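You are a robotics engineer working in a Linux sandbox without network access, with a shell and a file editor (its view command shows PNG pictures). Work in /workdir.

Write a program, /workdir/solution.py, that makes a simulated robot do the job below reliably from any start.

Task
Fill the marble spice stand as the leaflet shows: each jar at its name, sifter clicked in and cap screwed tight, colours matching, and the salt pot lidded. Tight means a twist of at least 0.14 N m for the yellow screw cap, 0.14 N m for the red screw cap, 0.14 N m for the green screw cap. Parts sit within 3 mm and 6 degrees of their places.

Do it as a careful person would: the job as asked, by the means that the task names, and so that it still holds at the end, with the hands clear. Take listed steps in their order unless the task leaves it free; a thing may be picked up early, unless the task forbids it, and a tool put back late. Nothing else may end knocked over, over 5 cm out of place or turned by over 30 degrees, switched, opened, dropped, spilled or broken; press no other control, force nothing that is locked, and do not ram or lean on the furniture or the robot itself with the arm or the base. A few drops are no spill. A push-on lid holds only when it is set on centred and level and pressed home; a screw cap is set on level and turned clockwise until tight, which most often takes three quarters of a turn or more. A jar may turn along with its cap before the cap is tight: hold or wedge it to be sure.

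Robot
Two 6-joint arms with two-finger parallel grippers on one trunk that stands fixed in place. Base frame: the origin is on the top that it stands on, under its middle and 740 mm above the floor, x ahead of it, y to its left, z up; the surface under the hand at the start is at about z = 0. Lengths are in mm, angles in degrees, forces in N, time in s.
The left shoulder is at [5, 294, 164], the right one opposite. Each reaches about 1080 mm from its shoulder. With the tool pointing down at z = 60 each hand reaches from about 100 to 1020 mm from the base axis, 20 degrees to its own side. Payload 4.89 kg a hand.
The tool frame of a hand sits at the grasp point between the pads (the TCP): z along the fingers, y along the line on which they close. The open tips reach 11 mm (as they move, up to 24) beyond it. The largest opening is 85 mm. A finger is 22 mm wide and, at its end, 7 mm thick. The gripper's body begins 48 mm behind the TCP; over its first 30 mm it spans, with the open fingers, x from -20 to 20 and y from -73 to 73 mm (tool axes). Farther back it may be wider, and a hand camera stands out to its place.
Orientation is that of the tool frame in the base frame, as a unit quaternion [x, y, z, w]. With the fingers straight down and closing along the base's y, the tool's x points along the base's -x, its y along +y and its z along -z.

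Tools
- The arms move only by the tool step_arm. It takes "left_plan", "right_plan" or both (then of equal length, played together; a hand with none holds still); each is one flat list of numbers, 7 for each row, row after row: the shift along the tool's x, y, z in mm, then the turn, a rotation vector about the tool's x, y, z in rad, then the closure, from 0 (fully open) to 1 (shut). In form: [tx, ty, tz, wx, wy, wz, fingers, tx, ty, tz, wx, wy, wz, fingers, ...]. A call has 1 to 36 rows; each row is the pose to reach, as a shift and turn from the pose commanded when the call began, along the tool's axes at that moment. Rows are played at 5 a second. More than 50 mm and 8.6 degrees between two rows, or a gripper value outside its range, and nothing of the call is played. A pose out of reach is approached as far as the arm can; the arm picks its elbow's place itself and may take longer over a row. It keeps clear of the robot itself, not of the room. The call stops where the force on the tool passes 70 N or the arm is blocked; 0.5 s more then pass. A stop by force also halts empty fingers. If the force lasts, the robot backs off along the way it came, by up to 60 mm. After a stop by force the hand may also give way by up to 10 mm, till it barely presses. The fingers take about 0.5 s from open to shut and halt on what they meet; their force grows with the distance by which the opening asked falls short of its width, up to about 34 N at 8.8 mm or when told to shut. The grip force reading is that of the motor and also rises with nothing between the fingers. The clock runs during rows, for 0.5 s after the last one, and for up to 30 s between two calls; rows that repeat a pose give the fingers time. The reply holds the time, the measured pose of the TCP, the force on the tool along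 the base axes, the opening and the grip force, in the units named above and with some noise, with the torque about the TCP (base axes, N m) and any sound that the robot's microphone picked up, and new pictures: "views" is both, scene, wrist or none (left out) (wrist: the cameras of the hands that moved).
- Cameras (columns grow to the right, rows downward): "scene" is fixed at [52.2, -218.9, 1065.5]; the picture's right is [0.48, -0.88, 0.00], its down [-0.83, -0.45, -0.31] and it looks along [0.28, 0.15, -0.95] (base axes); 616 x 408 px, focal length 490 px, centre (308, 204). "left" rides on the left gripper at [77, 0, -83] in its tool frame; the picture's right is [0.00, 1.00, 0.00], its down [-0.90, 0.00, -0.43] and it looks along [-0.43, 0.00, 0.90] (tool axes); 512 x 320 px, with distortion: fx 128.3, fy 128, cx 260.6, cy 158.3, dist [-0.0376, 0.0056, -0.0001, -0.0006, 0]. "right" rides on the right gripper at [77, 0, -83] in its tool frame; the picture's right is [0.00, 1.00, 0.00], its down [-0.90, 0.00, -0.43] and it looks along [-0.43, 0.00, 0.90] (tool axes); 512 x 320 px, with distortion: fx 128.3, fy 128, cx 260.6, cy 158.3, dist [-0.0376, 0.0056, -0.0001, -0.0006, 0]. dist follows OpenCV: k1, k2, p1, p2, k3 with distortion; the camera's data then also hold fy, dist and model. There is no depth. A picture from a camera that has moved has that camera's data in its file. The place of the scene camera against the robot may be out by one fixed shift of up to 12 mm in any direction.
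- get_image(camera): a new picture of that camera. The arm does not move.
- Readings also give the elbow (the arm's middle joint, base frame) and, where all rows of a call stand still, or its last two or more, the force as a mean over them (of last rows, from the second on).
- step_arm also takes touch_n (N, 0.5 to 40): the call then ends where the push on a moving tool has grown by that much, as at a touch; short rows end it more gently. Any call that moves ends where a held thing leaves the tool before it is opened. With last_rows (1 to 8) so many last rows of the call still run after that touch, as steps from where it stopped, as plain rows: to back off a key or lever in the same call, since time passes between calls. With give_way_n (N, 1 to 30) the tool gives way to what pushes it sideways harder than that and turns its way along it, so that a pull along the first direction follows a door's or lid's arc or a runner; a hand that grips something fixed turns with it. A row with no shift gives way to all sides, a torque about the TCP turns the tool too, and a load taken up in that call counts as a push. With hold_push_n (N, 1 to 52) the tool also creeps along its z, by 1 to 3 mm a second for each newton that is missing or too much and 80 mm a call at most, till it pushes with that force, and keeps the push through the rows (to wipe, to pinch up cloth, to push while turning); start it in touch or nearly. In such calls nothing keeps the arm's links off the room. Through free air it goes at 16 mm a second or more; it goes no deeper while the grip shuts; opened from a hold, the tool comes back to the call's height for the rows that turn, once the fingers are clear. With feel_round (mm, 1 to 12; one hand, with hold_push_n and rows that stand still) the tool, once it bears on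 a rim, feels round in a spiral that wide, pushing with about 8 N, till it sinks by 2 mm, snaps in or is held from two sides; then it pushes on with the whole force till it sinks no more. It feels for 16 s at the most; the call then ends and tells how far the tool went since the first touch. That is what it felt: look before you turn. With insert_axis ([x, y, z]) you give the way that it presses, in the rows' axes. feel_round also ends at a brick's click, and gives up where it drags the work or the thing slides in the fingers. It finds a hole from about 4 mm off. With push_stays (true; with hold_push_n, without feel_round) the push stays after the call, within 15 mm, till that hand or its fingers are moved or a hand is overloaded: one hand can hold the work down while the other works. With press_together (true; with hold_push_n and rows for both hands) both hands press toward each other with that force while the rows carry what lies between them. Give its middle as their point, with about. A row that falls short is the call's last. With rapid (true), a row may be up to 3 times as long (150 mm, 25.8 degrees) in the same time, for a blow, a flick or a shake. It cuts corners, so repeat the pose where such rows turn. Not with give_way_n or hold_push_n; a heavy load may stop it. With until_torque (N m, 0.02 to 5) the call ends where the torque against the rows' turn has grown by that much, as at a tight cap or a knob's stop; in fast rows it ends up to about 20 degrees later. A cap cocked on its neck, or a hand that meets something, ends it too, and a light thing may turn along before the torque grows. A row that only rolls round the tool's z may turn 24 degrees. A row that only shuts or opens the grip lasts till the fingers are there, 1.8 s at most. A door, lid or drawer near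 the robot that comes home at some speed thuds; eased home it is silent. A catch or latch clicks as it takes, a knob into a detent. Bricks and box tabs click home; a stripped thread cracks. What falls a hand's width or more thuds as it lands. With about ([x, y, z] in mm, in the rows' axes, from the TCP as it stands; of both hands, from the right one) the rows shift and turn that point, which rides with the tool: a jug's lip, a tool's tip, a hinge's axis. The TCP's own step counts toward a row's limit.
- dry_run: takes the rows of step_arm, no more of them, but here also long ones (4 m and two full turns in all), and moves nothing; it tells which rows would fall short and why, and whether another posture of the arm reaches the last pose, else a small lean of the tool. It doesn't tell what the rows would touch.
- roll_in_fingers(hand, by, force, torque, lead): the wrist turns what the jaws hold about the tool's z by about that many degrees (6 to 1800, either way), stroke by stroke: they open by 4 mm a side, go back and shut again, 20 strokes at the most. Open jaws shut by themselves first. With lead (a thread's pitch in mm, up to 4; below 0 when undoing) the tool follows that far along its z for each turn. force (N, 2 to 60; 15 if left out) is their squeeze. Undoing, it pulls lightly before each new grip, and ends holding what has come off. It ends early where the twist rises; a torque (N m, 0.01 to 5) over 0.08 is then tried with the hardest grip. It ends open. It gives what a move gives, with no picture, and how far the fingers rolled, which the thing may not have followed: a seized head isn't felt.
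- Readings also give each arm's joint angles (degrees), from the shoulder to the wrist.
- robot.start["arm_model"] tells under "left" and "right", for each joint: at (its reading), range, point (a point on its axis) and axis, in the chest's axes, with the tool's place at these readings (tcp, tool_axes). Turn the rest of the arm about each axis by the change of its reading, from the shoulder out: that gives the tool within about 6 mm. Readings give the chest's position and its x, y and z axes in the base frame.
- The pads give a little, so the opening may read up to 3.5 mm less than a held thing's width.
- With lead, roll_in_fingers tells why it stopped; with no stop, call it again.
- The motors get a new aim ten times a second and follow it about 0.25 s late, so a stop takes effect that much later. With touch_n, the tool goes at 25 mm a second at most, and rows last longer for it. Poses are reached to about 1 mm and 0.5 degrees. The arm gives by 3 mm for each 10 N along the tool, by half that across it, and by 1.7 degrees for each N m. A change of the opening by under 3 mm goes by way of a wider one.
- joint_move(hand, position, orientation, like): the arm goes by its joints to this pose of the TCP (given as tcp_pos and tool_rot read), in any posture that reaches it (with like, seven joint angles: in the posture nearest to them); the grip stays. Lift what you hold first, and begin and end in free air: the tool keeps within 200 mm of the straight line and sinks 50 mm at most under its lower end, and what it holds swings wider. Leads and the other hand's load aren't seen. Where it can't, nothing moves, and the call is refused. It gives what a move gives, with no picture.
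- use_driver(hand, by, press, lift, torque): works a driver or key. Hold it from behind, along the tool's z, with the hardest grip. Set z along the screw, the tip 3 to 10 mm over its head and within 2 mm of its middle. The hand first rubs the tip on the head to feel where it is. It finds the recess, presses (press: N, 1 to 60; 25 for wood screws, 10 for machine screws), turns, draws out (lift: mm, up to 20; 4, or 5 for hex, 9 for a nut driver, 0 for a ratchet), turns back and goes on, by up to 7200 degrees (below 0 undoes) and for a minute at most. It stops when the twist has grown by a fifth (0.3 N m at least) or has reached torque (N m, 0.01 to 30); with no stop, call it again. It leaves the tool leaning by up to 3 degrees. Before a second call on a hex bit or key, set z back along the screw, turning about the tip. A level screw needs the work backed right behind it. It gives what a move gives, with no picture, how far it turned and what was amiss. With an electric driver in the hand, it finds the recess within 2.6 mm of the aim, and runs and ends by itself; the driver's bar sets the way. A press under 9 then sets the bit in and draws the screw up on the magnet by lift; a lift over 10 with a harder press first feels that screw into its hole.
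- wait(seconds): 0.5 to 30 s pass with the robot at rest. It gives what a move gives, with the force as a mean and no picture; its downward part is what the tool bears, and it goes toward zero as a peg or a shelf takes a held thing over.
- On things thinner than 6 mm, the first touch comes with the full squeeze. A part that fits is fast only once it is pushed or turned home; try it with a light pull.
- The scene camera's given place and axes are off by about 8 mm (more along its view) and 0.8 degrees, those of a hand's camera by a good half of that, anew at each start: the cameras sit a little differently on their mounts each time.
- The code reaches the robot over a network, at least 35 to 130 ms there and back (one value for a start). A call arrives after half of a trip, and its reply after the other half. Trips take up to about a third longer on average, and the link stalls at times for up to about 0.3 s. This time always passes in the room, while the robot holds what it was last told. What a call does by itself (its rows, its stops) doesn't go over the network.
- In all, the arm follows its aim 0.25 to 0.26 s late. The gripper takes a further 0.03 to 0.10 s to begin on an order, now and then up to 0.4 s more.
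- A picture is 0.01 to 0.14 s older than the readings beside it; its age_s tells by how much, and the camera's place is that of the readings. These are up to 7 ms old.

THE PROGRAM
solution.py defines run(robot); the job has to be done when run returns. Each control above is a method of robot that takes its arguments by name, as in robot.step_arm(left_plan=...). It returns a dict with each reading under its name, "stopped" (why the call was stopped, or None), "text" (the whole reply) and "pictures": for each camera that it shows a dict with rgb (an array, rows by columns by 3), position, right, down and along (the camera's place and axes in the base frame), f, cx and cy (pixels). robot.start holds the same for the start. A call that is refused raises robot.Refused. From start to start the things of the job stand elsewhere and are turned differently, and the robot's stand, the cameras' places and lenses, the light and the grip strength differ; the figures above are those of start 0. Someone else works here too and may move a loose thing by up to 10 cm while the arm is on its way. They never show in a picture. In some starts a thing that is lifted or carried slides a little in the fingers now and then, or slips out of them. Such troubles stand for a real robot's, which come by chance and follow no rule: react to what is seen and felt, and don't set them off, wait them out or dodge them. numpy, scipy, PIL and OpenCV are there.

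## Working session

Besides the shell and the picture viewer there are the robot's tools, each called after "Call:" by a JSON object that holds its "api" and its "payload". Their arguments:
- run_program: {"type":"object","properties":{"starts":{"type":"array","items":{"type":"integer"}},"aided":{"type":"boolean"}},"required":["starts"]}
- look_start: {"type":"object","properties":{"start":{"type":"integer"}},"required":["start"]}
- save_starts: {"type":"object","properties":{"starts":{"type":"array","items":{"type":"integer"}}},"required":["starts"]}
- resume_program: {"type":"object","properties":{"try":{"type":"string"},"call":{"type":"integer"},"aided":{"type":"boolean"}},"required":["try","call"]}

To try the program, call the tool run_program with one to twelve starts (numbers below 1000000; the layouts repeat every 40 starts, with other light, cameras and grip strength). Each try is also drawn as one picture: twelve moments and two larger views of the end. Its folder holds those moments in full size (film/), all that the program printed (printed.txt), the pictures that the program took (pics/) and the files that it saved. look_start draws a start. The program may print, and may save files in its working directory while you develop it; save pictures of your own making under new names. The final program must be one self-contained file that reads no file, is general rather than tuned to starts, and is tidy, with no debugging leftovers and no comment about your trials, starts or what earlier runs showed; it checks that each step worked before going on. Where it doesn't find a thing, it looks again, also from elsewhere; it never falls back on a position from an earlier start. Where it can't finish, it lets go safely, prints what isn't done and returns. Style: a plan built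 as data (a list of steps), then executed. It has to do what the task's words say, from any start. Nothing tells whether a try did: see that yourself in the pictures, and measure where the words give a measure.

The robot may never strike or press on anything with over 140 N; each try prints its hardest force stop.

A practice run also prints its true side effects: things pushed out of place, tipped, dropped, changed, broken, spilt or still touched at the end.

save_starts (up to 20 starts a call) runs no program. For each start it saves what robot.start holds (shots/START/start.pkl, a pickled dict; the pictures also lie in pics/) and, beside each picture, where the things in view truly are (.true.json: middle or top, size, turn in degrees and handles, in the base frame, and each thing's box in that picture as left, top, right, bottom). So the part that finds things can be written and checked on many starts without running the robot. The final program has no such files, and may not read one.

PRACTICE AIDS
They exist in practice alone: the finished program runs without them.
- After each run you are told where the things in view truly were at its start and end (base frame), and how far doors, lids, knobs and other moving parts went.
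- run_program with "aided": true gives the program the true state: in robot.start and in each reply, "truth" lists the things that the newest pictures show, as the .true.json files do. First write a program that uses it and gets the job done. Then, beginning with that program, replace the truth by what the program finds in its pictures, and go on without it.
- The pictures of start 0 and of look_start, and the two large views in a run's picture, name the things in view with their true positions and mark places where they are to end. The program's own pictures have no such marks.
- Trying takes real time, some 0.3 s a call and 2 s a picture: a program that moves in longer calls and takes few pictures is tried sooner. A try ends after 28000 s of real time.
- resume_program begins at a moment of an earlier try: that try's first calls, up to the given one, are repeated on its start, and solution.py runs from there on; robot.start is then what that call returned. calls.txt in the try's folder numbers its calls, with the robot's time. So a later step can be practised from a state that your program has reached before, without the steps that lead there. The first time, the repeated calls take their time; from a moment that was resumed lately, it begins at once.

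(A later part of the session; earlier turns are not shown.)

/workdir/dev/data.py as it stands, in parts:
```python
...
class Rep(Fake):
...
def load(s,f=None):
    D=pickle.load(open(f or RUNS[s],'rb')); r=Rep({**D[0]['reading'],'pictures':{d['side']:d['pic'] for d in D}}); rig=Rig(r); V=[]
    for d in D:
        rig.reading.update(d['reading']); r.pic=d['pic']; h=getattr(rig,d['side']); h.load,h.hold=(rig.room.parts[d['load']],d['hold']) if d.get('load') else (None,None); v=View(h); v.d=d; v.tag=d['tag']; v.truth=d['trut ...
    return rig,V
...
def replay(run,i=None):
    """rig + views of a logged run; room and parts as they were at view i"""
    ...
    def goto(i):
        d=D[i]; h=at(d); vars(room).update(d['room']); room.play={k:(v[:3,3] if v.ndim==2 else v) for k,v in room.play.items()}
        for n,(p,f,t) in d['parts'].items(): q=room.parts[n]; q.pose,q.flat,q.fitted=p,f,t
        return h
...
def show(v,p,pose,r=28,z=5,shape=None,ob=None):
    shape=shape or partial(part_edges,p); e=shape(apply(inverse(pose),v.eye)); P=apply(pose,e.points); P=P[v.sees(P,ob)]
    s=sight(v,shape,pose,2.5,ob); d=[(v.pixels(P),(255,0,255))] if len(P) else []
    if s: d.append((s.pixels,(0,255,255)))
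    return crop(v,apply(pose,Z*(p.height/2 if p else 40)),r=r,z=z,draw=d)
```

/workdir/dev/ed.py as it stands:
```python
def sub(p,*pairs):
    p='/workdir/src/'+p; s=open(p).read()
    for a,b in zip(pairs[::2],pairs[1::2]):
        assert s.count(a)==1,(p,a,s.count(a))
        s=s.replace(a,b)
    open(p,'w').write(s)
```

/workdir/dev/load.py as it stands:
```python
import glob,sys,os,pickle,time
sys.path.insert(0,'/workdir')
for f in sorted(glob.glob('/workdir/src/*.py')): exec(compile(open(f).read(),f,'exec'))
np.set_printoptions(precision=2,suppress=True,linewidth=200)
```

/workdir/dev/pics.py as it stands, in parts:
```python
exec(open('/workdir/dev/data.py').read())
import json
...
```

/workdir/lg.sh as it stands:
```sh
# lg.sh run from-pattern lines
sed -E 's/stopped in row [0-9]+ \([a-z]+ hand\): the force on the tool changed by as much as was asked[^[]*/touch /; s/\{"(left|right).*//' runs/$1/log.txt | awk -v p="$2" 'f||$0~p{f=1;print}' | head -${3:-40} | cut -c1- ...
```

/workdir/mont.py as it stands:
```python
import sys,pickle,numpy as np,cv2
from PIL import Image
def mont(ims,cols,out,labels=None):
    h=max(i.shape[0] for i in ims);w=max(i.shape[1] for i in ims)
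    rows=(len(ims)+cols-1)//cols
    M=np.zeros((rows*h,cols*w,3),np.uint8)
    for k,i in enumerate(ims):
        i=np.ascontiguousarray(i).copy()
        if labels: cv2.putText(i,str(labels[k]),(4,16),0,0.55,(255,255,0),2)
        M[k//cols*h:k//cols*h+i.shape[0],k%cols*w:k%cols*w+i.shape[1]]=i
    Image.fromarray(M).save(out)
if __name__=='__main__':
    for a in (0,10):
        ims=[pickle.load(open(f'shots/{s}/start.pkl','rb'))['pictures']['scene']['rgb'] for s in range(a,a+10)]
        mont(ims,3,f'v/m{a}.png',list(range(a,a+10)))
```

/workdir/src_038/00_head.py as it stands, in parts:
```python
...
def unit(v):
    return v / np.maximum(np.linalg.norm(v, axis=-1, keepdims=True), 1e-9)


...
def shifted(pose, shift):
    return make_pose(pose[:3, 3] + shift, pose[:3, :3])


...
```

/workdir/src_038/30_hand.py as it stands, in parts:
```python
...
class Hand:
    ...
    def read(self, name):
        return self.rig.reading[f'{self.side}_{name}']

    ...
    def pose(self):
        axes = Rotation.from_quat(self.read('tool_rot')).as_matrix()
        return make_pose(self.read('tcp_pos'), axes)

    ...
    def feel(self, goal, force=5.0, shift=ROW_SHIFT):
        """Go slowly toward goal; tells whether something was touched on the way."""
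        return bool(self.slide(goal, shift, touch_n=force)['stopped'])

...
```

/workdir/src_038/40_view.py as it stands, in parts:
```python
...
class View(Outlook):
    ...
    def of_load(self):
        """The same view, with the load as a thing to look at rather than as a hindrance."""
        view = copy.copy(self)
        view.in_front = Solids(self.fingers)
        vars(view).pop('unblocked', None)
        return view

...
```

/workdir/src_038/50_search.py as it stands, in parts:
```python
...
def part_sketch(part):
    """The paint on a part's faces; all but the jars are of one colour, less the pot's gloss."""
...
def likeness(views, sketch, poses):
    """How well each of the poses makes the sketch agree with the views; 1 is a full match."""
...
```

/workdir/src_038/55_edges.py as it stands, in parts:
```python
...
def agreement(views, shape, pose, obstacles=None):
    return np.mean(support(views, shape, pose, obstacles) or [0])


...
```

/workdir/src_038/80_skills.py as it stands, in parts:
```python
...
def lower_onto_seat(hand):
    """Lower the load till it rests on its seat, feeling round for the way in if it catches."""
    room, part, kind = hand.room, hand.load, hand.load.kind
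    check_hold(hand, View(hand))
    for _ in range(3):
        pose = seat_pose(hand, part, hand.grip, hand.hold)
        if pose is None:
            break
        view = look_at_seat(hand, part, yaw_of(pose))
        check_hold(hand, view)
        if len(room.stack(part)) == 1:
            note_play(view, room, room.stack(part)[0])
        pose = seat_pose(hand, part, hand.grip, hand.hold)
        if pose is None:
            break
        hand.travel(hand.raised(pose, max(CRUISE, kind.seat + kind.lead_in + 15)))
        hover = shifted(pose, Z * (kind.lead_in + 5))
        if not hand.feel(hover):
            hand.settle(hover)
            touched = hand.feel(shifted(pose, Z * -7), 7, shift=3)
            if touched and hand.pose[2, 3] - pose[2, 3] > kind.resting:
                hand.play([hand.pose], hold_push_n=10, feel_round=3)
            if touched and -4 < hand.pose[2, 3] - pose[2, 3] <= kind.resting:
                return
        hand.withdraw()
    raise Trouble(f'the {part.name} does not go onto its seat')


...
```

Call:
{"api": "run_program", "payload": {"starts": [447,448,449,450,451,452,453,454,455,456,457,458], "aided": true}}

```text
start 447: the program ran to its end; ended at 758 s after 388 calls; force stops 0; side effects: none; picture: runs/039_start447/film.png
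truly, at the start (base frame, mm): marble spice stand middle [212.0, 156.0, 20.0], turned -26.0 degrees; square turmeric jar middle [294.0, 339.0, 52.0], turned -131.0 degrees; square paprika jar middle [530.0, 394.0, 44.0], turned 145.0 degrees; square parsley jar middle [335.0, 465.0, 52.0], turned -85.0 degrees; salt pot middle [454.0, 194.0, 28.0], turned -29.0 degrees; salt pot lid middle [429.0, -140.0, 22.0], turned 115.0 degrees; yellow sifter middle [192.0, -188.0, 5.0], turned -175.0 degrees; yellow screw cap middle [405.0, -274.0, 18.0], turned -135.0 degrees; red sifter middle [267.0, -274.0, 13.0], turned -146.0 degrees; red screw cap middle [343.0, -78.0, 18.0], turned -83.0 degrees; green sifter middle [268.0, -10.0, 5.0], turned 161.0 degrees; green screw cap middle [363.0, -196.0, 18.0], turned 79.0 degrees; whiting steak middle [592.0, 559.0, 17.0], turned -84.0 degrees; whiting steak middle [648.0, 561.0, 17.0], turned 98.0 degrees; whiting steak middle [592.0, 623.0, 17.0], turned 95.0 degrees; whiting steak middle [647.0, 621.0, 17.0], turned -98.0 degrees
truly, at the end (base frame, mm): marble spice stand middle [212.0, 156.0, 20.0], turned -26.0 degrees; square turmeric jar middle [111.0, 206.0, 58.0], turned 154.0 degrees; square paprika jar middle [178.0, 173.0, 58.0], turned 154.0 degrees; square parsley jar middle [245.0, 140.0, 58.0], turned -115.0 degrees; salt pot middle [313.0, 108.0, 42.0], turned -112.0 degrees; salt pot lid middle [314.0, 108.0, 75.0], turned -172.0 degrees; yellow screw cap middle [111.0, 206.0, 100.0], turned 107.0 degrees; red screw cap middle [178.0, 173.0, 100.0], turned 122.0 degrees; green screw cap middle [245.0, 140.0, 100.0], turned -65.0 degrees; grey cap board middle [353.0, -171.0, 4.0], turned -87.0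 degrees
salt pot: the salt pot has left the fingers
The spice stand is filled.

start 448: the program ran to its end; ended at 874 s after 460 calls; force stops 0; side effects: none; picture: runs/039_start448/film.png
truly, at the start (base frame, mm): marble spice stand middle [300.0, -7.0, 20.0], turned 6.0 degrees; square turmeric jar middle [227.0, 264.0, 52.0], turned -135.0 degrees; square paprika jar middle [486.0, 330.0, 44.0], turned 88.0 degrees; square parsley jar middle [279.0, 403.0, 52.0], turned 31.0 degrees; salt pot middle [350.0, 286.0, 36.0], turned 168.0 degrees; salt pot lid middle [362.0, -216.0, 22.0], turned -106.0 degrees; yellow screw cap middle [257.0, -426.0, 10.0], turned -28.0 degrees; red sifter middle [12.0, -302.0, 5.0], turned -171.0 degrees; red screw cap middle [282.0, -205.0, 18.0], turned 95.0 degrees; green sifter middle [201.0, -164.0, 10.0], turned -22.0 degrees; green screw cap middle [270.0, -269.0, 18.0], turned -72.0 degrees; spice stand leaflet middle [581.0, 42.0, 133.0], turned -90.0 degrees; grey cap board middle [289.0, -275.0, 4.0], turned -85.0 degrees; beige jar board middle [320.0, 305.0, 4.0], turned -106.0 degrees; whiting steak middle [542.0, 459.0, 17.0], turned -84.0 degrees
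truly, at the end (base frame, mm): marble spice stand middle [300.0, -7.0, 20.0], turned 6.0 degrees; square turmeric jar middle [188.0, -19.0, 58.0], turned -175.0 degrees; square paprika jar middle [262.0, -11.0, 58.0], turned 96.0 degrees; square parsley jar middle [337.0, -3.0, 58.0], turned 4.0 degrees; salt pot middle [411.0, 5.0, 42.0], turned 172.0 degrees; salt pot lid middle [411.0, 5.0, 75.0], turned -83.0 degrees; yellow screw cap middle [188.0, -19.0, 100.0], turned -125.0 degrees; red screw cap middle [262.0, -11.0, 100.0], turned -57.0 degrees; green screw cap middle [337.0, -3.0, 100.0], turned 107.0 degrees; whiting steak middle [542.0, 459.0, 17.0], turned -84.0 degrees; whiting steak middle [598.0, 461.0, 17.0], turned 98.0 degrees; whiting steak middle [597.0, 521.0, 17.0], turned -98.0 degrees; whiting dish middle [570.0, 522.0, 6.0], turned -90.0 degrees; beige jar board middle [320.0, 305.0, 4.0], turned -106.0 degrees; grey cap board middle [289.0, -275.0, 4.0], turned -85.0 degrees
The spice stand is filled.

start 449: the program ran to its end; ended at 841 s after 442 calls; force stops 0; side effects: none; picture: runs/039_start449/film.png
truly, at the start (base frame, mm): marble spice stand middle [356.0, -26.0, 20.0], turned -93.0 degrees; square turmeric jar middle [262.0, 21.0, 44.0], turned 148.0 degrees; square paprika jar middle [419.0, 219.0, 52.0], turned 17.0 degrees; square parsley jar middle [303.0, 291.0, 52.0], turned 25.0 degrees; salt pot middle [452.0, 119.0, 28.0], turned 28.0 degrees; salt pot lid middle [510.0, -312.0, 14.0], turned -139.0 degrees; yellow sifter middle [255.0, -313.0, 13.0], turned -53.0 degrees; yellow screw cap middle [423.0, -408.0, 18.0], turned 55.0 degrees; red sifter middle [231.0, -377.0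, 13.0], turned -122.0 degrees; red screw cap middle [376.0, -252.0, 18.0], turned 72.0 degrees; green sifter middle [262.0, -253.0, 13.0], turned 90.0 degrees; green screw cap middle [327.0, -353.0, 18.0], turned -101.0 degrees; spice stand leaflet middle [613.0, -28.0, 133.0], turned -86.0 degrees; grey cap board middle [340.0, -323.0, 4.0], turned -90.0 degrees; beige jar board middle [344.0, 270.0, 4.0], turned -92.0 degrees; whiting steak middle [592.0, 409.0, 17.0], turned -84.0 degrees
truly, at the end (base frame, mm): marble spice stand middle [356.0, -26.0, 20.0], turned -93.0 degrees; square turmeric jar middle [362.0, 87.0, 58.0], turned 86.0 degrees; square paprika jar middle [358.0, 12.0, 58.0], turned -3.0 degrees; square parsley jar middle [354.0, -63.0, 58.0], turned -5.0 degrees; salt pot middle [349.0, -137.0, 42.0], turned 130.0 degrees; salt pot lid middle [348.0, -137.0, 75.0], turned -107.0 degrees; yellow screw cap middle [362.0, 87.0, 100.0], turned -76.0 degrees; red screw cap middle [358.0, 12.0, 100.0], turned -86.0 degrees; green screw cap middle [354.0, -63.0, 100.0], turned 118.0 degrees; whiting steak middle [592.0, 409.0, 17.0], turned -84.0 degrees; whiting steak middle [592.0, 474.0, 17.0], turned 95.0 degrees; grey cap board middle [340.0, -323.0, 4.0], turned -90.0 degrees; whiting steak middle [591.0, 533.0, 17.0], turned -102.0 degrees; beige jar board middle [344.0, 270.0, 4.0], turned -92.0 degrees; whiting dish middle [620.0, 472.0, 6.0], turned -90.0 degrees; whiting steak middle [648.0, 412.0, 17.0], turned 98.0 degrees
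salt pot: the salt pot is not where it was
The spice stand is filled.

start 450: the program ran to its end; ended at 879 s after 451 calls; force stops 0; side effects: none; picture: runs/039_start450/film.png
truly, at the start (base frame, mm): marble spice stand middle [365.0, 72.0, 20.0], turned -101.0 degrees; square turmeric jar middle [296.0, 302.0, 52.0], turned -76.0 degrees; square paprika jar middle [563.0, 394.0, 44.0], turned 16.0 degrees; square parsley jar middle [247.0, 413.0, 52.0], turned -143.0 degrees; salt pot middle [411.0, 297.0, 36.0], turned -36.0 degrees; salt pot lid middle [557.0, -241.0, 14.0], turned 68.0 degrees; yellow sifter middle [273.0, -252.0, 13.0], turned -73.0 degrees; yellow screw cap middle [420.0, -338.0, 18.0], turned 22.0 degrees; red sifter middle [234.0, -358.0, 9.0], turned -107.0 degrees; red screw cap middle [332.0, -164.0, 18.0], turned 92.0 degrees; green sifter middle [240.0, -151.0, 13.0], turned 165.0 degrees; green screw cap middle [403.0, -236.0, 18.0], turned -5.0 degrees; whiting steak middle [648.0, 511.0, 17.0], turned 98.0 degrees; spice stand leaflet middle [603.0, 69.0, 133.0], turned -85.0 degrees; whiting steak middle [592.0, 509.0, 17.0], turned -84.0 degrees; whiting steak middle [647.0, 571.0, 17.0], turned -98.0 degrees
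truly, at the end (base frame, mm): marble spice stand middle [365.0, 72.0, 20.0], turned -101.0 degrees; square turmeric jar middle [386.0, 183.0, 58.0], turned -102.0 degrees; square paprika jar middle [372.0, 109.0, 58.0], turned -102.0 degrees; square parsley jar middle [358.0, 35.0, 58.0], turned -101.0 degrees; salt pot middle [345.0, -38.0, 42.0], turned -84.0 degrees; salt pot lid middle [344.0, -38.0, 75.0], turned 156.0 degrees; yellow screw cap middle [386.0, 183.0, 100.0], turned -108.0 degrees; red screw cap middle [372.0, 109.0, 100.0], turned -80.0 degrees; green screw cap middle [358.0, 35.0, 100.0], turned -159.0 degrees; beige jar board middle [315.0, 352.0, 4.0], turned -86.0 degrees; whiting steak middle [592.0, 509.0, 17.0], turned -84.0 degrees; whiting steak middle [592.0, 573.0, 17.0], turned 95.0 degrees; whiting steak middle [648.0, 511.0, 17.0], turned 98.0 degrees; grey cap board middle [334.0, -234.0, 4.0], turned -88.0 degrees; whiting dish middle [620.0, 572.0, 6.0], turned -90.0 degrees; whiting steak middle [647.0, 571.0, 17.0], turned -98.0 degrees
salt pot lid: the salt pot lid is not where it was
The spice stand is filled.

start 451: the program ran to its end; ended at 897 s after 492 calls; force stops 0; side effects: none; picture: runs/039_start451/film.png
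truly, at the start (base frame, mm): marble spice stand middle [281.0, 75.0, 20.0], turned -85.0 degrees; square turmeric jar middle [242.0, 295.0, 52.0], turned 174.0 degrees; square paprika jar middle [457.0, 369.0, 44.0], turned -123.0 degrees; square parsley jar middle [285.0, 355.0, 52.0], turned 160.0 degrees; salt pot middle [393.0, 239.0, 33.0], turned -41.0 degrees; salt pot lid middle [448.0, -191.0, 14.0], turned -86.0 degrees; yellow sifter middle [219.0, -270.0, 13.0], turned 109.0 degrees; yellow screw cap middle [320.0, -338.0, 16.0], turned 62.0 degrees; red sifter middle [156.0, -310.0, 12.0], turned -5.0 degrees; red screw cap middle [315.0, -146.0, 18.0], turned -151.0 degrees; green sifter middle [104.0, -163.0, 5.0], turned 18.0 degrees; green screw cap middle [291.0, -226.0, 18.0], turned 107.0 degrees; spice stand leaflet middle [577.0, 63.0, 133.0], turned -89.0 degrees; whiting steak middle [598.0, 511.0, 17.0], turned 98.0 degrees; whiting steak middle [542.0, 509.0, 17.0], turned -84.0 degrees; whiting steak middle [597.0, 571.0, 17.0], turned -98.0 degrees
truly, at the end (base frame, mm): marble spice stand middle [281.0, 75.0, 20.0], turned -85.0 degrees; square turmeric jar middle [272.0, 187.0, 58.0], turned -175.0 degrees; square paprika jar middle [278.0, 113.0, 58.0], turned -177.0 degrees; square parsley jar middle [284.0, 37.0, 58.0], turned 94.0 degrees; salt pot middle [290.0, -36.0, 42.0], turned -33.0 degrees; salt pot lid middle [289.0, -36.0, 75.0], turned -54.0 degrees; yellow screw cap middle [272.0, 187.0, 100.0], turned -118.0 degrees; red screw cap middle [278.0, 113.0, 100.0], turned 52.0 degrees; green screw cap middle [284.0, 37.0, 100.0], turned -50.0 degrees; whiting steak middle [542.0, 509.0, 17.0], turned -84.0 degrees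; beige jar board middle [312.0, 363.0, 4.0], turned -100.0 degrees; whiting steak middle [598.0, 511.0, 17.0], turned 98.0 degrees; whiting steak middle [542.0, 573.0, 17.0], turned 95.0 degrees; whiting steak middle [597.0, 571.0, 17.0], turned -98.0 degrees; whiting dish middle [570.0, 572.0, 6.0], turned -90.0 degrees; whiting steak middle [541.0, 633.0, 17.0], turned -102.0 degrees
The spice stand is filled.

start 452: the program ran to its end; ended at 907 s after 471 calls; force stops 0; side effects: none; picture: runs/039_start452/film.png
truly, at the start (base frame, mm): marble spice stand middle [356.0, 20.0, 20.0], turned -90.0 degrees; square turmeric jar middle [186.0, 241.0, 44.0], turned -148.0 degrees; square paprika jar middle [539.0, 310.0, 44.0], turned 160.0 degrees; square parsley jar middle [202.0, 427.0, 44.0], turned 136.0 degrees; salt pot middle [405.0, 226.0, 36.0], turned -85.0 degrees; salt pot lid middle [550.0, -246.0, 14.0], turned 52.0 degrees; yellow sifter middle [233.0, -277.0, 13.0], turned 66.0 degrees; yellow screw cap middle [427.0, -436.0, 10.0], turned -44.0 degrees; red sifter middle [175.0, -352.0, 5.0], turned -30.0 degrees; red screw cap middle [326.0, -177.0, 18.0], turned 179.0 degrees; green sifter middle [236.0, -197.0, 13.0], turned -126.0 degrees; green screw cap middle [340.0, -273.0, 18.0], turned 90.0 degrees; spice stand leaflet middle [619.0, 47.0, 133.0], turned -87.0 degrees; whiting steak middle [592.0, 459.0, 17.0], turned -84.0 degrees; grey cap board middle [340.0, -273.0, 4.0], turned -90.0 degrees; beige jar board middle [345.0, 311.0, 4.0], turned -90.0 degrees
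truly, at the end (base frame, mm): marble spice stand middle [356.0, 20.0, 20.0], turned -90.0 degrees; square turmeric jar middle [356.0, 133.0, 58.0], turned 179.0 degrees; square paprika jar middle [356.0, 57.0, 58.0], turned 90.0 degrees; square parsley jar middle [356.0, -18.0, 58.0], turned -1.0 degrees; salt pot middle [355.0, -93.0, 42.0], turned -81.0 degrees; salt pot lid middle [355.0, -93.0, 75.0], turned 72.0 degrees; yellow screw cap middle [356.0, 133.0, 100.0], turned -162.0 degrees; red screw cap middle [356.0, 57.0, 100.0], turned 3.0 degrees; green screw cap middle [356.0, -18.0, 100.0], turned -53.0 degrees; whiting steak middle [592.0, 459.0, 17.0], turned -84.0 degrees; beige jar board middle [345.0, 311.0, 4.0], turned -90.0 degrees; whiting steak middle [592.0, 523.0, 17.0], turned 95.0 degrees; grey cap board middle [340.0, -273.0, 4.0], turned -90.0 degrees; whiting steak middle [648.0, 461.0, 17.0], turned 98.0 degrees; whiting steak middle [591.0, 583.0, 17.0], turned -102.0 degrees; whiting dish middle [620.0, 522.0, 6.0], turned -90.0 degrees
The spice stand is filled.

start 453: the program ran to its end; ended at 958 s after 510 calls; force stops 0; side effects: none; picture: runs/039_start453/film.png
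truly, at the start (base frame, mm): marble spice stand middle [350.0, -24.0, 20.0], turned 92.0 degrees; square turmeric jar middle [127.0, 167.0, 44.0], turned 87.0 degrees; square paprika jar middle [374.0, 366.0, 49.0], turned -41.0 degrees; square parsley jar middle [217.0, 437.0, 44.0], turned -16.0 degrees; salt pot middle [370.0, 201.0, 36.0], turned -160.0 degrees; salt pot lid middle [447.0, -277.0, 22.0], turned 99.0 degrees; yellow sifter middle [189.0, -361.0, 5.0], turned 165.0 degrees; yellow screw cap middle [367.0, -394.0, 18.0], turned -13.0 degrees; red sifter middle [253.0, -414.0, 13.0], turned 62.0 degrees; red screw cap middle [323.0, -249.0, 18.0], turned -114.0 degrees; green sifter middle [213.0, -158.0, 5.0], turned 45.0 degrees; green screw cap middle [348.0, -325.0, 18.0], turned -94.0 degrees; spice stand leaflet middle [610.0, -8.0, 133.0], turned -93.0 degrees; whiting steak middle [648.0, 412.0, 17.0], turned 98.0 degrees; whiting steak middle [592.0, 409.0, 17.0], turned -84.0 degrees; grey cap board middle [340.0, -323.0, 4.0], turned -90.0 degrees
truly, at the end (base frame, mm): marble spice stand middle [350.0, -23.0, 20.0], turned 92.0 degrees; square turmeric jar middle [353.0, -136.0, 58.0], turned 92.0 degrees; square paprika jar middle [351.0, -61.0, 58.0], turned -90.0 degrees; square parsley jar middle [349.0, 14.0, 58.0], turned -178.0 degrees; salt pot middle [346.0, 90.0, 42.0], turned -178.0 degrees; salt pot lid middle [346.0, 89.0, 75.0], turned 137.0 degrees; yellow screw cap middle [353.0, -136.0, 100.0], turned -149.0 degrees; red screw cap middle [351.0, -61.0, 100.0], turned 76.0 degrees; green screw cap middle [349.0, 14.0, 100.0], turned 88.0 degrees; whiting steak middle [592.0, 409.0, 17.0], turned -84.0 degrees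; whiting steak middle [592.0, 474.0, 17.0], turned 95.0 degrees; grey cap board middle [340.0, -323.0, 4.0], turned -90.0 degrees; whiting steak middle [591.0, 533.0, 17.0], turned -102.0 degrees; whiting dish middle [620.0, 472.0, 6.0], turned -90.0 degrees; whiting steak middle [648.0, 412.0, 17.0], turned 98.0 degrees; whiting steak middle [647.0, 471.0, 17.0], turned -98.0 degrees
red sifter: the red sifter is not where it was
The spice stand is filled.

start 454: the program ran to its end; ended at 998 s after 521 calls; force stops 0; side effects: none; picture: runs/039_start454/film.png
truly, at the start (base frame, mm): marble spice stand middle [342.0, 14.0, 20.0], turned -87.0 degrees; square turmeric jar middle [303.0, 251.0, 52.0], turned -108.0 degrees; square paprika jar middle [514.0, 331.0, 22.0], turned 69.0 degrees; square parsley jar middle [258.0, 330.0, 52.0], turned -40.0 degrees; salt pot middle [449.0, 52.0, 28.0], turned 126.0 degrees; salt pot lid middle [590.0, -260.0, 14.0], turned 31.0 degrees; yellow sifter middle [231.0, -321.0, 13.0], turned 128.0 degrees; yellow screw cap middle [424.0, -382.0, 18.0], turned 13.0 degrees; red sifter middle [192.0, -429.0, 5.0], turned 120.0 degrees; red screw cap middle [340.0, -203.0, 18.0], turned 90.0 degrees; green sifter middle [282.0, -201.0, 13.0], turned 4.0 degrees; green screw cap middle [374.0, -275.0, 18.0], turned 52.0 degrees; spice stand leaflet middle [623.0, 50.0, 133.0], turned -92.0 degrees; grey cap board middle [340.0, -273.0, 4.0], turned -90.0 degrees; beige jar board middle [332.0, 331.0, 4.0], turned -91.0 degrees
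truly, at the end (base frame, mm): marble spice stand middle [341.0, 14.0, 20.0], turned -87.0 degrees; square turmeric jar middle [336.0, 127.0, 58.0], turned -177.0 degrees; square paprika jar middle [340.0, 52.0, 58.0], turned -88.0 degrees; square parsley jar middle [343.0, -23.0, 58.0], turned -88.0 degrees; salt pot middle [347.0, -97.0, 42.0], turned 114.0 degrees; salt pot lid middle [347.0, -97.0, 75.0], turned 21.0 degrees; yellow screw cap middle [336.0, 127.0, 100.0], turned -106.0 degrees; red screw cap middle [340.0, 52.0, 100.0], turned -81.0 degrees; green screw cap middle [343.0, -23.0, 100.0], turned -101.0 degrees; whiting steak middle [592.0, 459.0, 17.0], turned -84.0 degrees; beige jar board middle [332.0, 331.0, 4.0], turned -91.0 degrees; whiting steak middle [592.0, 524.0, 17.0], turned 95.0 degrees; grey cap board middle [340.0, -273.0, 4.0], turned -90.0 degrees; whiting steak middle [648.0, 462.0, 17.0], turned 98.0 degrees; whiting steak middle [591.0, 583.0, 17.0], turned -102.0 degrees; whiting dish middle [620.0, 522.0, 6.0], turned -90.0 degrees
salt pot lid: the salt pot lid does not go onto its seat
The spice stand is filled.

start 455: the program ran to its end; ended at 1084 s after 567 calls; force stops 0; side effects: none; picture: runs/039_start455/film.png
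truly, at the start (base frame, mm): marble spice stand middle [269.0, 7.0, 20.0], turned -19.0 degrees; square turmeric jar middle [131.0, 161.0, 44.0], turned -169.0 degrees; square paprika jar middle [362.0, 297.0, 52.0], turned -175.0 degrees; square parsley jar middle [162.0, 353.0, 52.0], turned 165.0 degrees; salt pot middle [364.0, 215.0, 36.0], turned -155.0 degrees; salt pot lid middle [392.0, -353.0, 22.0], turned 131.0 degrees; yellow sifter middle [106.0, -209.0, 5.0], turned 66.0 degrees; yellow screw cap middle [292.0, -395.0, 15.0], turned 13.0 degrees; red sifter middle [171.0, -364.0, 10.0], turned 117.0 degrees; red screw cap middle [323.0, -206.0, 18.0], turned 82.0 degrees; green sifter middle [250.0, -157.0, 13.0], turned 128.0 degrees; green screw cap middle [287.0, -270.0, 18.0], turned -144.0 degrees; grey cap board middle [313.0, -275.0, 4.0], turned -98.0 degrees; spice stand leaflet middle [570.0, 22.0, 133.0], turned -90.0 degrees; whiting steak middle [542.0, 459.0, 17.0], turned -84.0 degrees; whiting steak middle [598.0, 461.0, 17.0], turned 98.0 degrees
truly, at the end (base frame, mm): marble spice stand middle [269.0, 7.0, 20.0], turned -19.0 degrees; square turmeric jar middle [163.0, 44.0, 58.0], turned 160.0 degrees; square paprika jar middle [233.0, 19.0, 58.0], turned 159.0 degrees; square parsley jar middle [305.0, -5.0, 58.0], turned 160.0 degrees; salt pot middle [375.0, -29.0, 42.0], turned -170.0 degrees; salt pot lid middle [376.0, -29.0, 75.0], turned 144.0 degrees; yellow screw cap middle [163.0, 44.0, 100.0], turned -127.0 degrees; red screw cap middle [233.0, 19.0, 100.0], turned -67.0 degrees; green screw cap middle [305.0, -5.0, 100.0], turned 56.0 degrees; whiting steak middle [542.0, 459.0, 17.0], turned -84.0 degrees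; whiting steak middle [542.0, 523.0, 17.0], turned 95.0 degrees; whiting steak middle [598.0, 461.0, 17.0], turned 98.0 degrees; whiting steak middle [597.0, 521.0, 17.0], turned -98.0 degrees; whiting dish middle [570.0, 522.0, 6.0], turned -90.0 degrees; whiting steak middle [541.0, 583.0, 17.0], turned -102.0 degrees; grey cap board middle [313.0, -275.0, 4.0], turned -98.0 degrees
turmeric jar: the turmeric jar has left the fingers
red sifter: the red sifter is not where it was
The spice stand is filled.

start 456: the program ran to its end; ended at 863 s after 452 calls; force stops 0; side effects: none; picture: runs/039_start456/film.png
truly, at the start (base frame, mm): marble spice stand middle [331.0, -7.0, 20.0], turned 162.0 degrees; square turmeric jar middle [256.0, 125.0, 44.0], turned 169.0 degrees; square paprika jar middle [389.0, 307.0, 52.0], turned 82.0 degrees; square parsley jar middle [204.0, 234.0, 47.0], turned -115.0 degrees; salt pot middle [385.0, 224.0, 36.0], turned -16.0 degrees; salt pot lid middle [475.0, -251.0, 22.0], turned -165.0 degrees; yellow sifter middle [78.0, -140.0, 5.0], turned 139.0 degrees; yellow screw cap middle [308.0, -391.0, 15.0], turned 92.0 degrees; red sifter middle [94.0, -259.0, 5.0], turned -33.0 degrees; red screw cap middle [349.0, -183.0, 18.0], turned -85.0 degrees; green sifter middle [249.0, -174.0, 13.0], turned -16.0 degrees; green screw cap middle [291.0, -268.0, 18.0], turned 32.0 degrees; spice stand leaflet middle [618.0, 44.0, 133.0], turned -88.0 degrees; beige jar board middle [338.0, 300.0, 4.0], turned -81.0 degrees; whiting steak middle [592.0, 459.0, 17.0], turned -84.0 degrees; grey cap board middle [358.0, -269.0, 4.0], turned -94.0 degrees
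truly, at the end (base frame, mm): marble spice stand middle [331.0, -7.0, 20.0], turned 162.0 degrees; square turmeric jar middle [438.0, -42.0, 58.0], turned -108.0 degrees; square paprika jar middle [367.0, -19.0, 58.0], turned 71.0 degrees; square parsley jar middle [296.0, 5.0, 58.0], turned -20.0 degrees; salt pot middle [224.0, 29.0, 42.0], turned -37.0 degrees; salt pot lid middle [224.0, 28.0, 75.0], turned -156.0 degrees; yellow screw cap middle [438.0, -42.0, 100.0], turned -104.0 degrees; red screw cap middle [367.0, -19.0, 100.0], turned 109.0 degrees; green screw cap middle [296.0, 5.0, 100.0], turned -126.0 degrees; whiting steak middle [592.0, 459.0, 17.0], turned -84.0 degrees; beige jar board middle [338.0, 300.0, 4.0], turned -81.0 degrees; whiting steak middle [592.0, 523.0, 17.0], turned 95.0 degrees; grey cap board middle [358.0, -269.0, 4.0], turned -94.0 degrees; whiting steak middle [648.0, 461.0, 17.0], turned 98.0 degrees; whiting dish middle [620.0, 522.0, 6.0], turned -90.0 degrees; whiting steak middle [647.0, 521.0, 17.0], turned -98.0 degrees
The spice stand is filled.

start 457: the program ran to its end; ended at 867 s after 457 calls; force stops 0; side effects: none; picture: runs/039_start457/film.png
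truly, at the start (base frame, mm): marble spice stand middle [332.0, -18.0, 20.0], turned -5.0 degrees; square turmeric jar middle [242.0, 194.0, 52.0], turned -61.0 degrees; square paprika jar middle [540.0, 252.0, 44.0], turned 24.0 degrees; square parsley jar middle [289.0, 303.0, 52.0], turned -82.0 degrees; salt pot middle [435.0, 100.0, 28.0], turned 30.0 degrees; salt pot lid middle [398.0, -231.0, 22.0], turned 85.0 degrees; yellow sifter middle [271.0, -348.0, 13.0], turned 113.0 degrees; yellow screw cap middle [423.0, -387.0, 18.0], turned -132.0 degrees; red sifter middle [186.0, -379.0, 5.0], turned 80.0 degrees; red screw cap middle [294.0, -236.0, 18.0], turned 122.0 degrees; green screw cap middle [318.0, -303.0, 18.0], turned -87.0 degrees; spice stand leaflet middle [632.0, -33.0, 133.0], turned -89.0 degrees; grey cap board middle [343.0, -317.0, 4.0], turned -67.0 degrees; beige jar board middle [343.0, 257.0, 4.0], turned -91.0 degrees; whiting steak middle [592.0, 409.0, 17.0], turned -84.0 degrees; whiting steak middle [648.0, 412.0, 17.0], turned 98.0 degrees
truly, at the end (base frame, mm): marble spice stand middle [332.0, -18.0, 20.0], turned -5.0 degrees; square turmeric jar middle [220.0, -7.0, 58.0], turned -96.0 degrees; square paprika jar middle [294.0, -14.0, 58.0], turned 83.0 degrees; square parsley jar middle [369.0, -21.0, 58.0], turned 173.0 degrees; salt pot middle [443.0, -28.0, 42.0], turned 38.0 degrees; salt pot lid middle [444.0, -28.0, 75.0], turned 90.0 degrees; yellow screw cap middle [220.0, -7.0, 100.0], turned 106.0 degrees; red screw cap middle [294.0, -14.0, 100.0], turned -41.0 degrees; green screw cap middle [369.0, -21.0, 100.0], turned 74.0 degrees; whiting steak middle [592.0, 409.0, 17.0], turned -84.0 degrees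; whiting steak middle [592.0, 474.0, 17.0], turned 95.0 degrees; grey cap board middle [343.0, -317.0, 4.0], turned -67.0 degrees; whiting steak middle [591.0, 533.0, 17.0], turned -102.0 degrees; whiting dish middle [620.0, 472.0, 6.0], turned -90.0 degrees; whiting steak middle [648.0, 412.0, 17.0], turned 98.0 degrees; beige jar board middle [343.0, 257.0, 4.0], turned -91.0 degrees
red sifter: the red sifter is not where it was
The spice stand is filled.

start 458: the program ran to its end; ended at 920 s after 469 calls; force stops 0; side effects: none; picture: runs/039_start458/film.png
truly, at the start (base frame, mm): marble spice stand middle [278.0, -70.0, 20.0], turned -30.0 degrees; square paprika jar middle [374.0, 327.0, 44.0], turned -10.0 degrees; square parsley jar middle [172.0, 303.0, 44.0], turned -43.0 degrees; salt pot middle [395.0, 157.0, 36.0], turned 90.0 degrees; salt pot lid middle [405.0, -309.0, 22.0], turned -119.0 degrees; yellow sifter middle [121.0, -254.0, 5.0], turned 18.0 degrees; yellow screw cap middle [332.0, -514.0, 10.0], turned 7.0 degrees; red sifter middle [225.0, -475.0, 13.0], turned -71.0 degrees; red screw cap middle [376.0, -227.0, 10.0], turned 24.0 degrees; green sifter middle [256.0, -236.0, 5.0], turned -63.0 degrees; green screw cap middle [335.0, -341.0, 18.0], turned -173.0 degrees; spice stand leaflet middle [617.0, -79.0, 133.0], turned -87.0 degrees; grey cap board middle [340.0, -373.0, 4.0], turned -90.0 degrees; whiting steak middle [592.0, 359.0, 17.0], turned -84.0 degrees; whiting steak middle [648.0, 362.0, 17.0], turned 98.0 degrees; beige jar board middle [340.0, 202.0, 4.0], turned -90.0 degrees
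truly, at the end (base frame, mm): marble spice stand middle [278.0, -70.0, 20.0], turned -30.0 degrees; square turmeric jar middle [181.0, -12.0, 58.0], turned 149.0 degrees; square paprika jar middle [245.0, -51.0, 58.0], turned -30.0 degrees; square parsley jar middle [310.0, -89.0, 58.0], turned -121.0 degrees; salt pot middle [374.0, -126.0, 42.0], turned 68.0 degrees; salt pot lid middle [374.0, -126.0, 75.0], turned -122.0 degrees; red screw cap middle [245.0, -51.0, 100.0], turned -149.0 degrees; green screw cap middle [310.0, -89.0, 100.0], turned 43.0 degrees; grey cap board middle [340.0, -373.0, 4.0], turned -90.0 degrees; whiting steak middle [592.0, 424.0, 17.0], turned 95.0 degrees; whiting steak middle [591.0, 483.0, 17.0], turned -102.0 degrees; whiting steak middle [592.0, 359.0, 17.0], turned -84.0 degrees; whiting dish middle [620.0, 422.0, 6.0], turned -90.0 degrees; whiting steak middle [647.0, 421.0, 17.0], turned -98.0 degrees; whiting steak middle [648.0, 362.0, 17.0], turned 98.0 degrees; whiting steak middle [648.0, 486.0, 17.0], turned 80.0 degrees
The spice stand is filled.
```

```bash
cd /workdir; grep -H "LEANT" runs/039_*/log.txt | cut -c1-200; python3 - <<'E'
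import pickle
D=pickle.load(open('/workdir/runs/039_start458/data.pkl','rb'))
print([ (i,d['truth']['yellow screw cap']['centre']) for i,d in enumerate(D) if 'yellow screw cap' in d['truth']][-1], len(D))
E
sh lg.sh 039_start454 '=== salt pot lid' 22 170; sh lg.sh 039_start447 '=== salt pot' 14 170
```

```text
(110, [181.0, -12.0, 100.0]) 111
 856.5 #433 attempt =========== salt pot lid
 873.2 #441   inspect v106 True [ 589.2 -260.5   14. ] flat True err [-0.8 -0.5 -0. ] tilt 0.0/0
 873.2 #441   take right grip 18 open 42 lean 0 tooltilt 0 yaw 12
 880.7 #445     track_part v107 salt pot lid agreed 0.94 moved [-0.4  0.3  0. ] err [-1.2 -0.1  0. ] tilt 0.0/0
 891.1 #454   take v107 done w 17.8
 892.9 #456   check_hold v108 err [-0.9 -0.4 -5.2] tilt 0.0/0 gripz 45.8
 896.0 #458   track_stand v109 True stand err [0.  0.2] 0.1
 896.0 #458   check_hold v109 err [-1.1 -1.1 -5.6] tilt 0.3/0 gripz 45.8
 896.0 #458   track_part v109 salt pot agreed 0.61 moved [0.5 0.1 0. ] err [ 0.1 -0.4 -0.5] tilt 0.0/0
 906.3 #465   track_stand v110 True stand err [-0.   0.2] 0.0
 906.3 #465   check_hold v110 err [-0.1 -0.4 -5.1] tilt 0.5/1 gripz 45.8
 906.3 #465   track_part v110 salt pot agreed 0.57 moved [-0.2  0.   0. ] err [-0.2 -0.3 -0.5] tilt 0.0/0
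 916.8 #472   track_stand v111 True stand err [0.1 0.3] 0.1
 916.8 #472   check_hold v111 err [-0.6 -0.2 -4.5] tilt 0.4/0 gripz 45.8
 916.8 #472   track_part v111 salt pot agreed 0.56 moved [0.2 0.3 0. ] err [ 0.1  0.  -0.5] tilt 0.0/0
 924.6 #476   > r touch_n=7 | touch [346.9 -97.8 101.7] F [-1.1  0.   0.5] w 17.8 
 926.0 #477   TROUBLE in set_on : the salt pot lid does not go onto its seat l [531.2 204.  441.1] F [-0.5  0.6  0.8] w 56.9 r [347.5 -99.  167.8] F [-0.5 -0.8 -0.3] w 17
 927.2 #478   set_down 
 927.2 #479     check_hold v112 err [-0.6  0.2 -5. ] tilt 0.4/0 gripz 45.8
 937.9 #482     > r touch_n=3 | touch [ 538.5 -258.8   40.9] F [0.3 0.1 0.8] w 17.8 
 939.3 #483     release v112 [ 538.5 -258.8   40.9]
 945.9 #486 attempt =========== salt pot lid
 631.0 #307 attempt =========== salt pot
 644.5 #314   inspect v79 True [454.  194.6  27.5] flat True err [-0.   0.6 -0.5] tilt 0.0/0
 644.5 #314   take left grip 44 open 68 lean 0 tooltilt 0 yaw -31
 651.0 #318     track_part v80 salt pot agreed 0.92 moved [ 0.2 -0.1 -0. ] err [ 0.2  0.5 -0.5] tilt 0.0/0
 656.8 #322   take v80 done w 43.9
 658.7 #323   > l  | stopped in row 6 (left hand): the held thing left the tool; the commanded pose is now the measured one [455.1 193.3 175.9] F [ 0.1 -0.1  0.2] w 0.1 
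 658.7 #323   TROUBLE in set_on : the salt pot has left the fingers l [455.1 193.3 175.9] F [ 0.1 -0.1  0.2] w 0.1 r [ 528.8 -202.3  299.7] F [-0.5  0.5  0.2] w 0.1
 660.8 #324 attempt =========== salt pot
 666.8 #330   inspect v83 True [454.9 194.1  27.5] flat True err [-0.1  0.1 -0.5] tilt 0.0/0
 666.8 #330   take left grip 44 open 68 lean 0 tooltilt 0 yaw 29
 675.9 #334     track_part v84 salt pot agreed 0.94 moved [0.2 0.4 0. ] err [ 0.1  0.5 -0.5] tilt 0.0/0
 681.6 #338   take v84 done w 43.2
 683.4 #340   check_hold v85 err [ 0.8 -0.1 -0.4] tilt 0.0/0 gripz 53.0
 687.5 #342   track_stand v86 True stand err [-0.2  0.2] 0.2
```

```bash
cd /workdir/dev && cat > /tmp/a.py <<'E'
exec(open('/workdir/dev/data.py').read())
ims=[]
for run,idx in (('039_start454',(108,109)),('037_start426',(112,113))):
    rig,V=replay(run); h0=None
    for i in idx:
        hand=rig.goto(i); part,grip,view=hand.load,hand.grip,V[i].of_load()
        h0=hand.hold if h0 is None else h0
        down = unit(-view.tool[2, :3] * [1, 0, 1])
        holds=np.array([shifted(h0, down * s) for s in np.arange(part.height - grip.height + grip.depth)])
        alike = likeness([view], part_sketch(part), view.tool @ holds)
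        agreed = np.array([agreement([view], partial(part_edges, part), pose) for pose in view.tool @ holds])
        print(run,i); print(alike.round(2)); print(agreed.round(2))
        ims.append(show(view,part,view.tool@h0,r=50,z=3))
cv2.imwrite('/tmp/m.png',np.hstack(ims)[...,::-1])
E
python3 /tmp/a.py
```

```text
039_start454 108
[0.62 0.67 0.78 0.85 0.89 0.9  0.87 0.84 0.82 0.8  0.79 0.78]
[0.48 0.5  0.42 0.48 0.67 0.69 0.52 0.39 0.23 0.21 0.21 0.16]
039_start454 109
[0.66 0.68 0.65 0.64 0.66 0.66 0.65 0.65 0.63 0.62 0.63 0.64]
[0.66 0.52 0.36 0.4  0.54 0.54 0.5  0.37 0.25 0.21 0.16 0.14]
037_start426 112
[0.59 0.64 0.66 0.68 0.7  0.72 0.77 0.79 0.77 0.75 0.72 0.69]
[0.57 0.43 0.43 0.52 0.52 0.55 0.48 0.3  0.23 0.27 0.32 0.32]
037_start426 113
[0.71 0.73 0.72 0.73 0.72 0.71 0.7  0.69 0.69 0.71 0.72 0.74]
[0.61 0.55 0.41 0.55 0.55 0.52 0.48 0.41 0.32 0.3  0.27 0.23]
```

View /tmp/m.png

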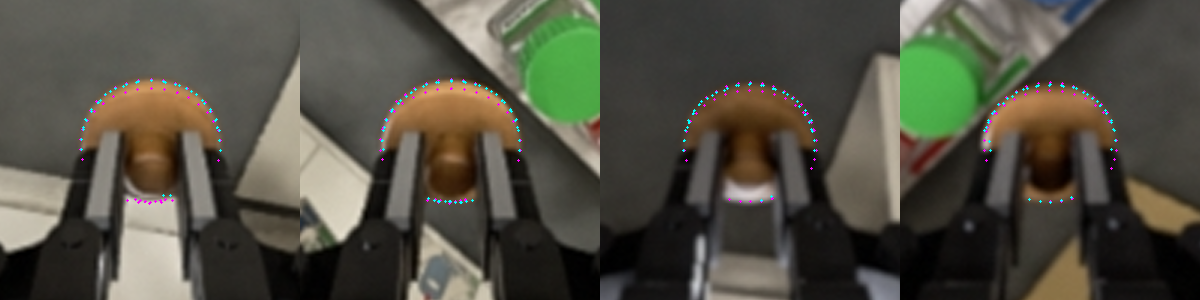

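```bash
cd /workdir && python3 - <<'E'
exec(open('dev/ed.py').read())
sub('80_skills.py','''hand.feel(shifted(pose, Z * -7), 7, shift=3)''','''hand.feel(shifted(pose, Z * -12), 7, shift=3)''',
'''if touched and -4 < hand.pose[2, 3] - pose[2, 3] <= kind.resting:''','''if touched and hand.pose[2, 3] - pose[2, 3] <= kind.resting:''')
E
grep -h "TROUBLE" runs/03[2-9]_*/log.txt | sed 's/ l \[.*//; s/.*TROUBLE//; s/yellow\|red\|green\|turmeric\|paprika\|parsley//' | sort | uniq -c | sort -rn
cat > /tmp/b.py <<'E'
import pickle,glob,numpy as np
P={'square turmeric jar':-112.5,'square paprika jar':-37.5,'square parsley jar':37.5,'salt pot':112.5,'salt pot lid':112.5}
rows=[]
for f in sorted(glob.glob('/workdir/runs/03[6-9]_*/data.pkl')):
    D=pickle.load(open(f,'rb')); T={}
    for d in D: T.update(d['truth'])
    s=T['marble spice stand']; a=np.radians(s['yaw']); u=np.array([np.cos(a),np.sin(a)])
    o=[np.linalg.norm(np.array(T[n]['centre'][:2])-s['centre'][:2]-u*x) for n,x in P.items()]
    y=[abs((T[n]['yaw']-s['yaw']+45)%90-45) for n in list(P)[:3]]
    if max(o)<20: rows.append(o+y)
r=np.array(rows); print(len(r)); print(r.mean(0).round(2)); print(np.sort(r,0)[-3:].round(1))
E
python3 /tmp/b.py
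```

```text
     14  in take : the  sifter is not where it was
     12  in set_down : there is no clear way for the left hand
      9  in set_on : the  sifter is not to be found
      9  in set_on : the  jar has left the fingers
      6  in set_down : the  jar has left the fingers
      6  in look_at_seat : the  jar has left the fingers
      5  in set_on : the  cap is not to be found
      5  in look_at_seat : the  cap has left the fingers
      4  in take : the fingers have not closed on the  jar as they should
      3  in take : the  jar is not where it was
      3  in take : the  cap is not where it was
      3  in set_down : there is no clear way for the right hand
      3  in set_down : the  sifter has left the fingers
      2  in take : the salt pot is not where it was
      2  in set_on : the salt pot lid does not go onto its seat
      2  in set_on : the  jar is not to be found
      2  in look_at_seat : the  sifter has left the fingers
      2  in draw_out : the  jar is out of reach
      1  in take : the salt pot lid is not where it was
      1  in set_on : the salt pot has left the fingers
      1  in set_on : the  sifter has left the fingers
      1  in set_on : the  cap does not go onto its seat
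      1  in set_down : the salt pot lid has left the fingers
      1  in look_at_seat : the salt pot lid has left the fingers
      1  in look_at_seat : the salt pot has left the fingers
      1  in inspect : the right arm was held up: None
      1  in find_stand : the  jar has left the fingers
47
[0.8  0.62 0.59 1.11 1.3  0.79 0.77 0.98]
[[1.7 1.  1.1 1.8 2.5 2.  2.  2. ]
 [1.8 1.1 1.1 2.  2.6 2.  2.  2. ]
 [1.9 1.3 1.2 2.3 2.7 2.  2.  3. ]]
```

```bash
cd /workdir && grep -ho "heard: [a-z, ]*" runs/03[6-9]_*/log.txt | sort | uniq -c; grep -l "no clear way for the left" runs/03[2-9]_*/log.txt; grep -h " roll " runs/039_*/log.txt | cut -c1-200 | head -3; grep -h "torque asked" runs/039_start447/log.txt | cut -c1-260; cat src/*.py > solution.py; python3 -m py_compile solution.py && wc -l solution.py && md5sum solution.py; cp -r src src_040
```

```text
    143 heard: snap 
      4 heard: thud 
runs/033_start64/log.txt
 450.1 #243   > r by=900 force=25 torque=0.25 lead=3.0 | the twist at the wrist rose to the torque asked for [110.8 205.5 117.4] F [ 0.6 -0.4 -1. ] w 65.3 {'fingers rolled': 555.0, 'strokes': 6}
 537.8 #272   > r by=900 force=25 torque=0.25 lead=3.0 | the twist at the wrist rose to the torque asked for [244.7 139.5 116.4] F [ 0.4  1.1 -0.9] w 64.6 {'fingers rolled': 540.0, 'strokes': 6}
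 622.4 #301   > r by=900 force=25 torque=0.25 lead=3.0 | the twist at the wrist rose to the torque asked for [178.4 172.5 116.5] F [ 0.2  0.  -0.9] w 64.7 {'fingers rolled': 531.0, 'strokes': 6}
2155 solution.py
b215201d5cbb2f837c7f88b3ad2c7dd5  solution.py
```

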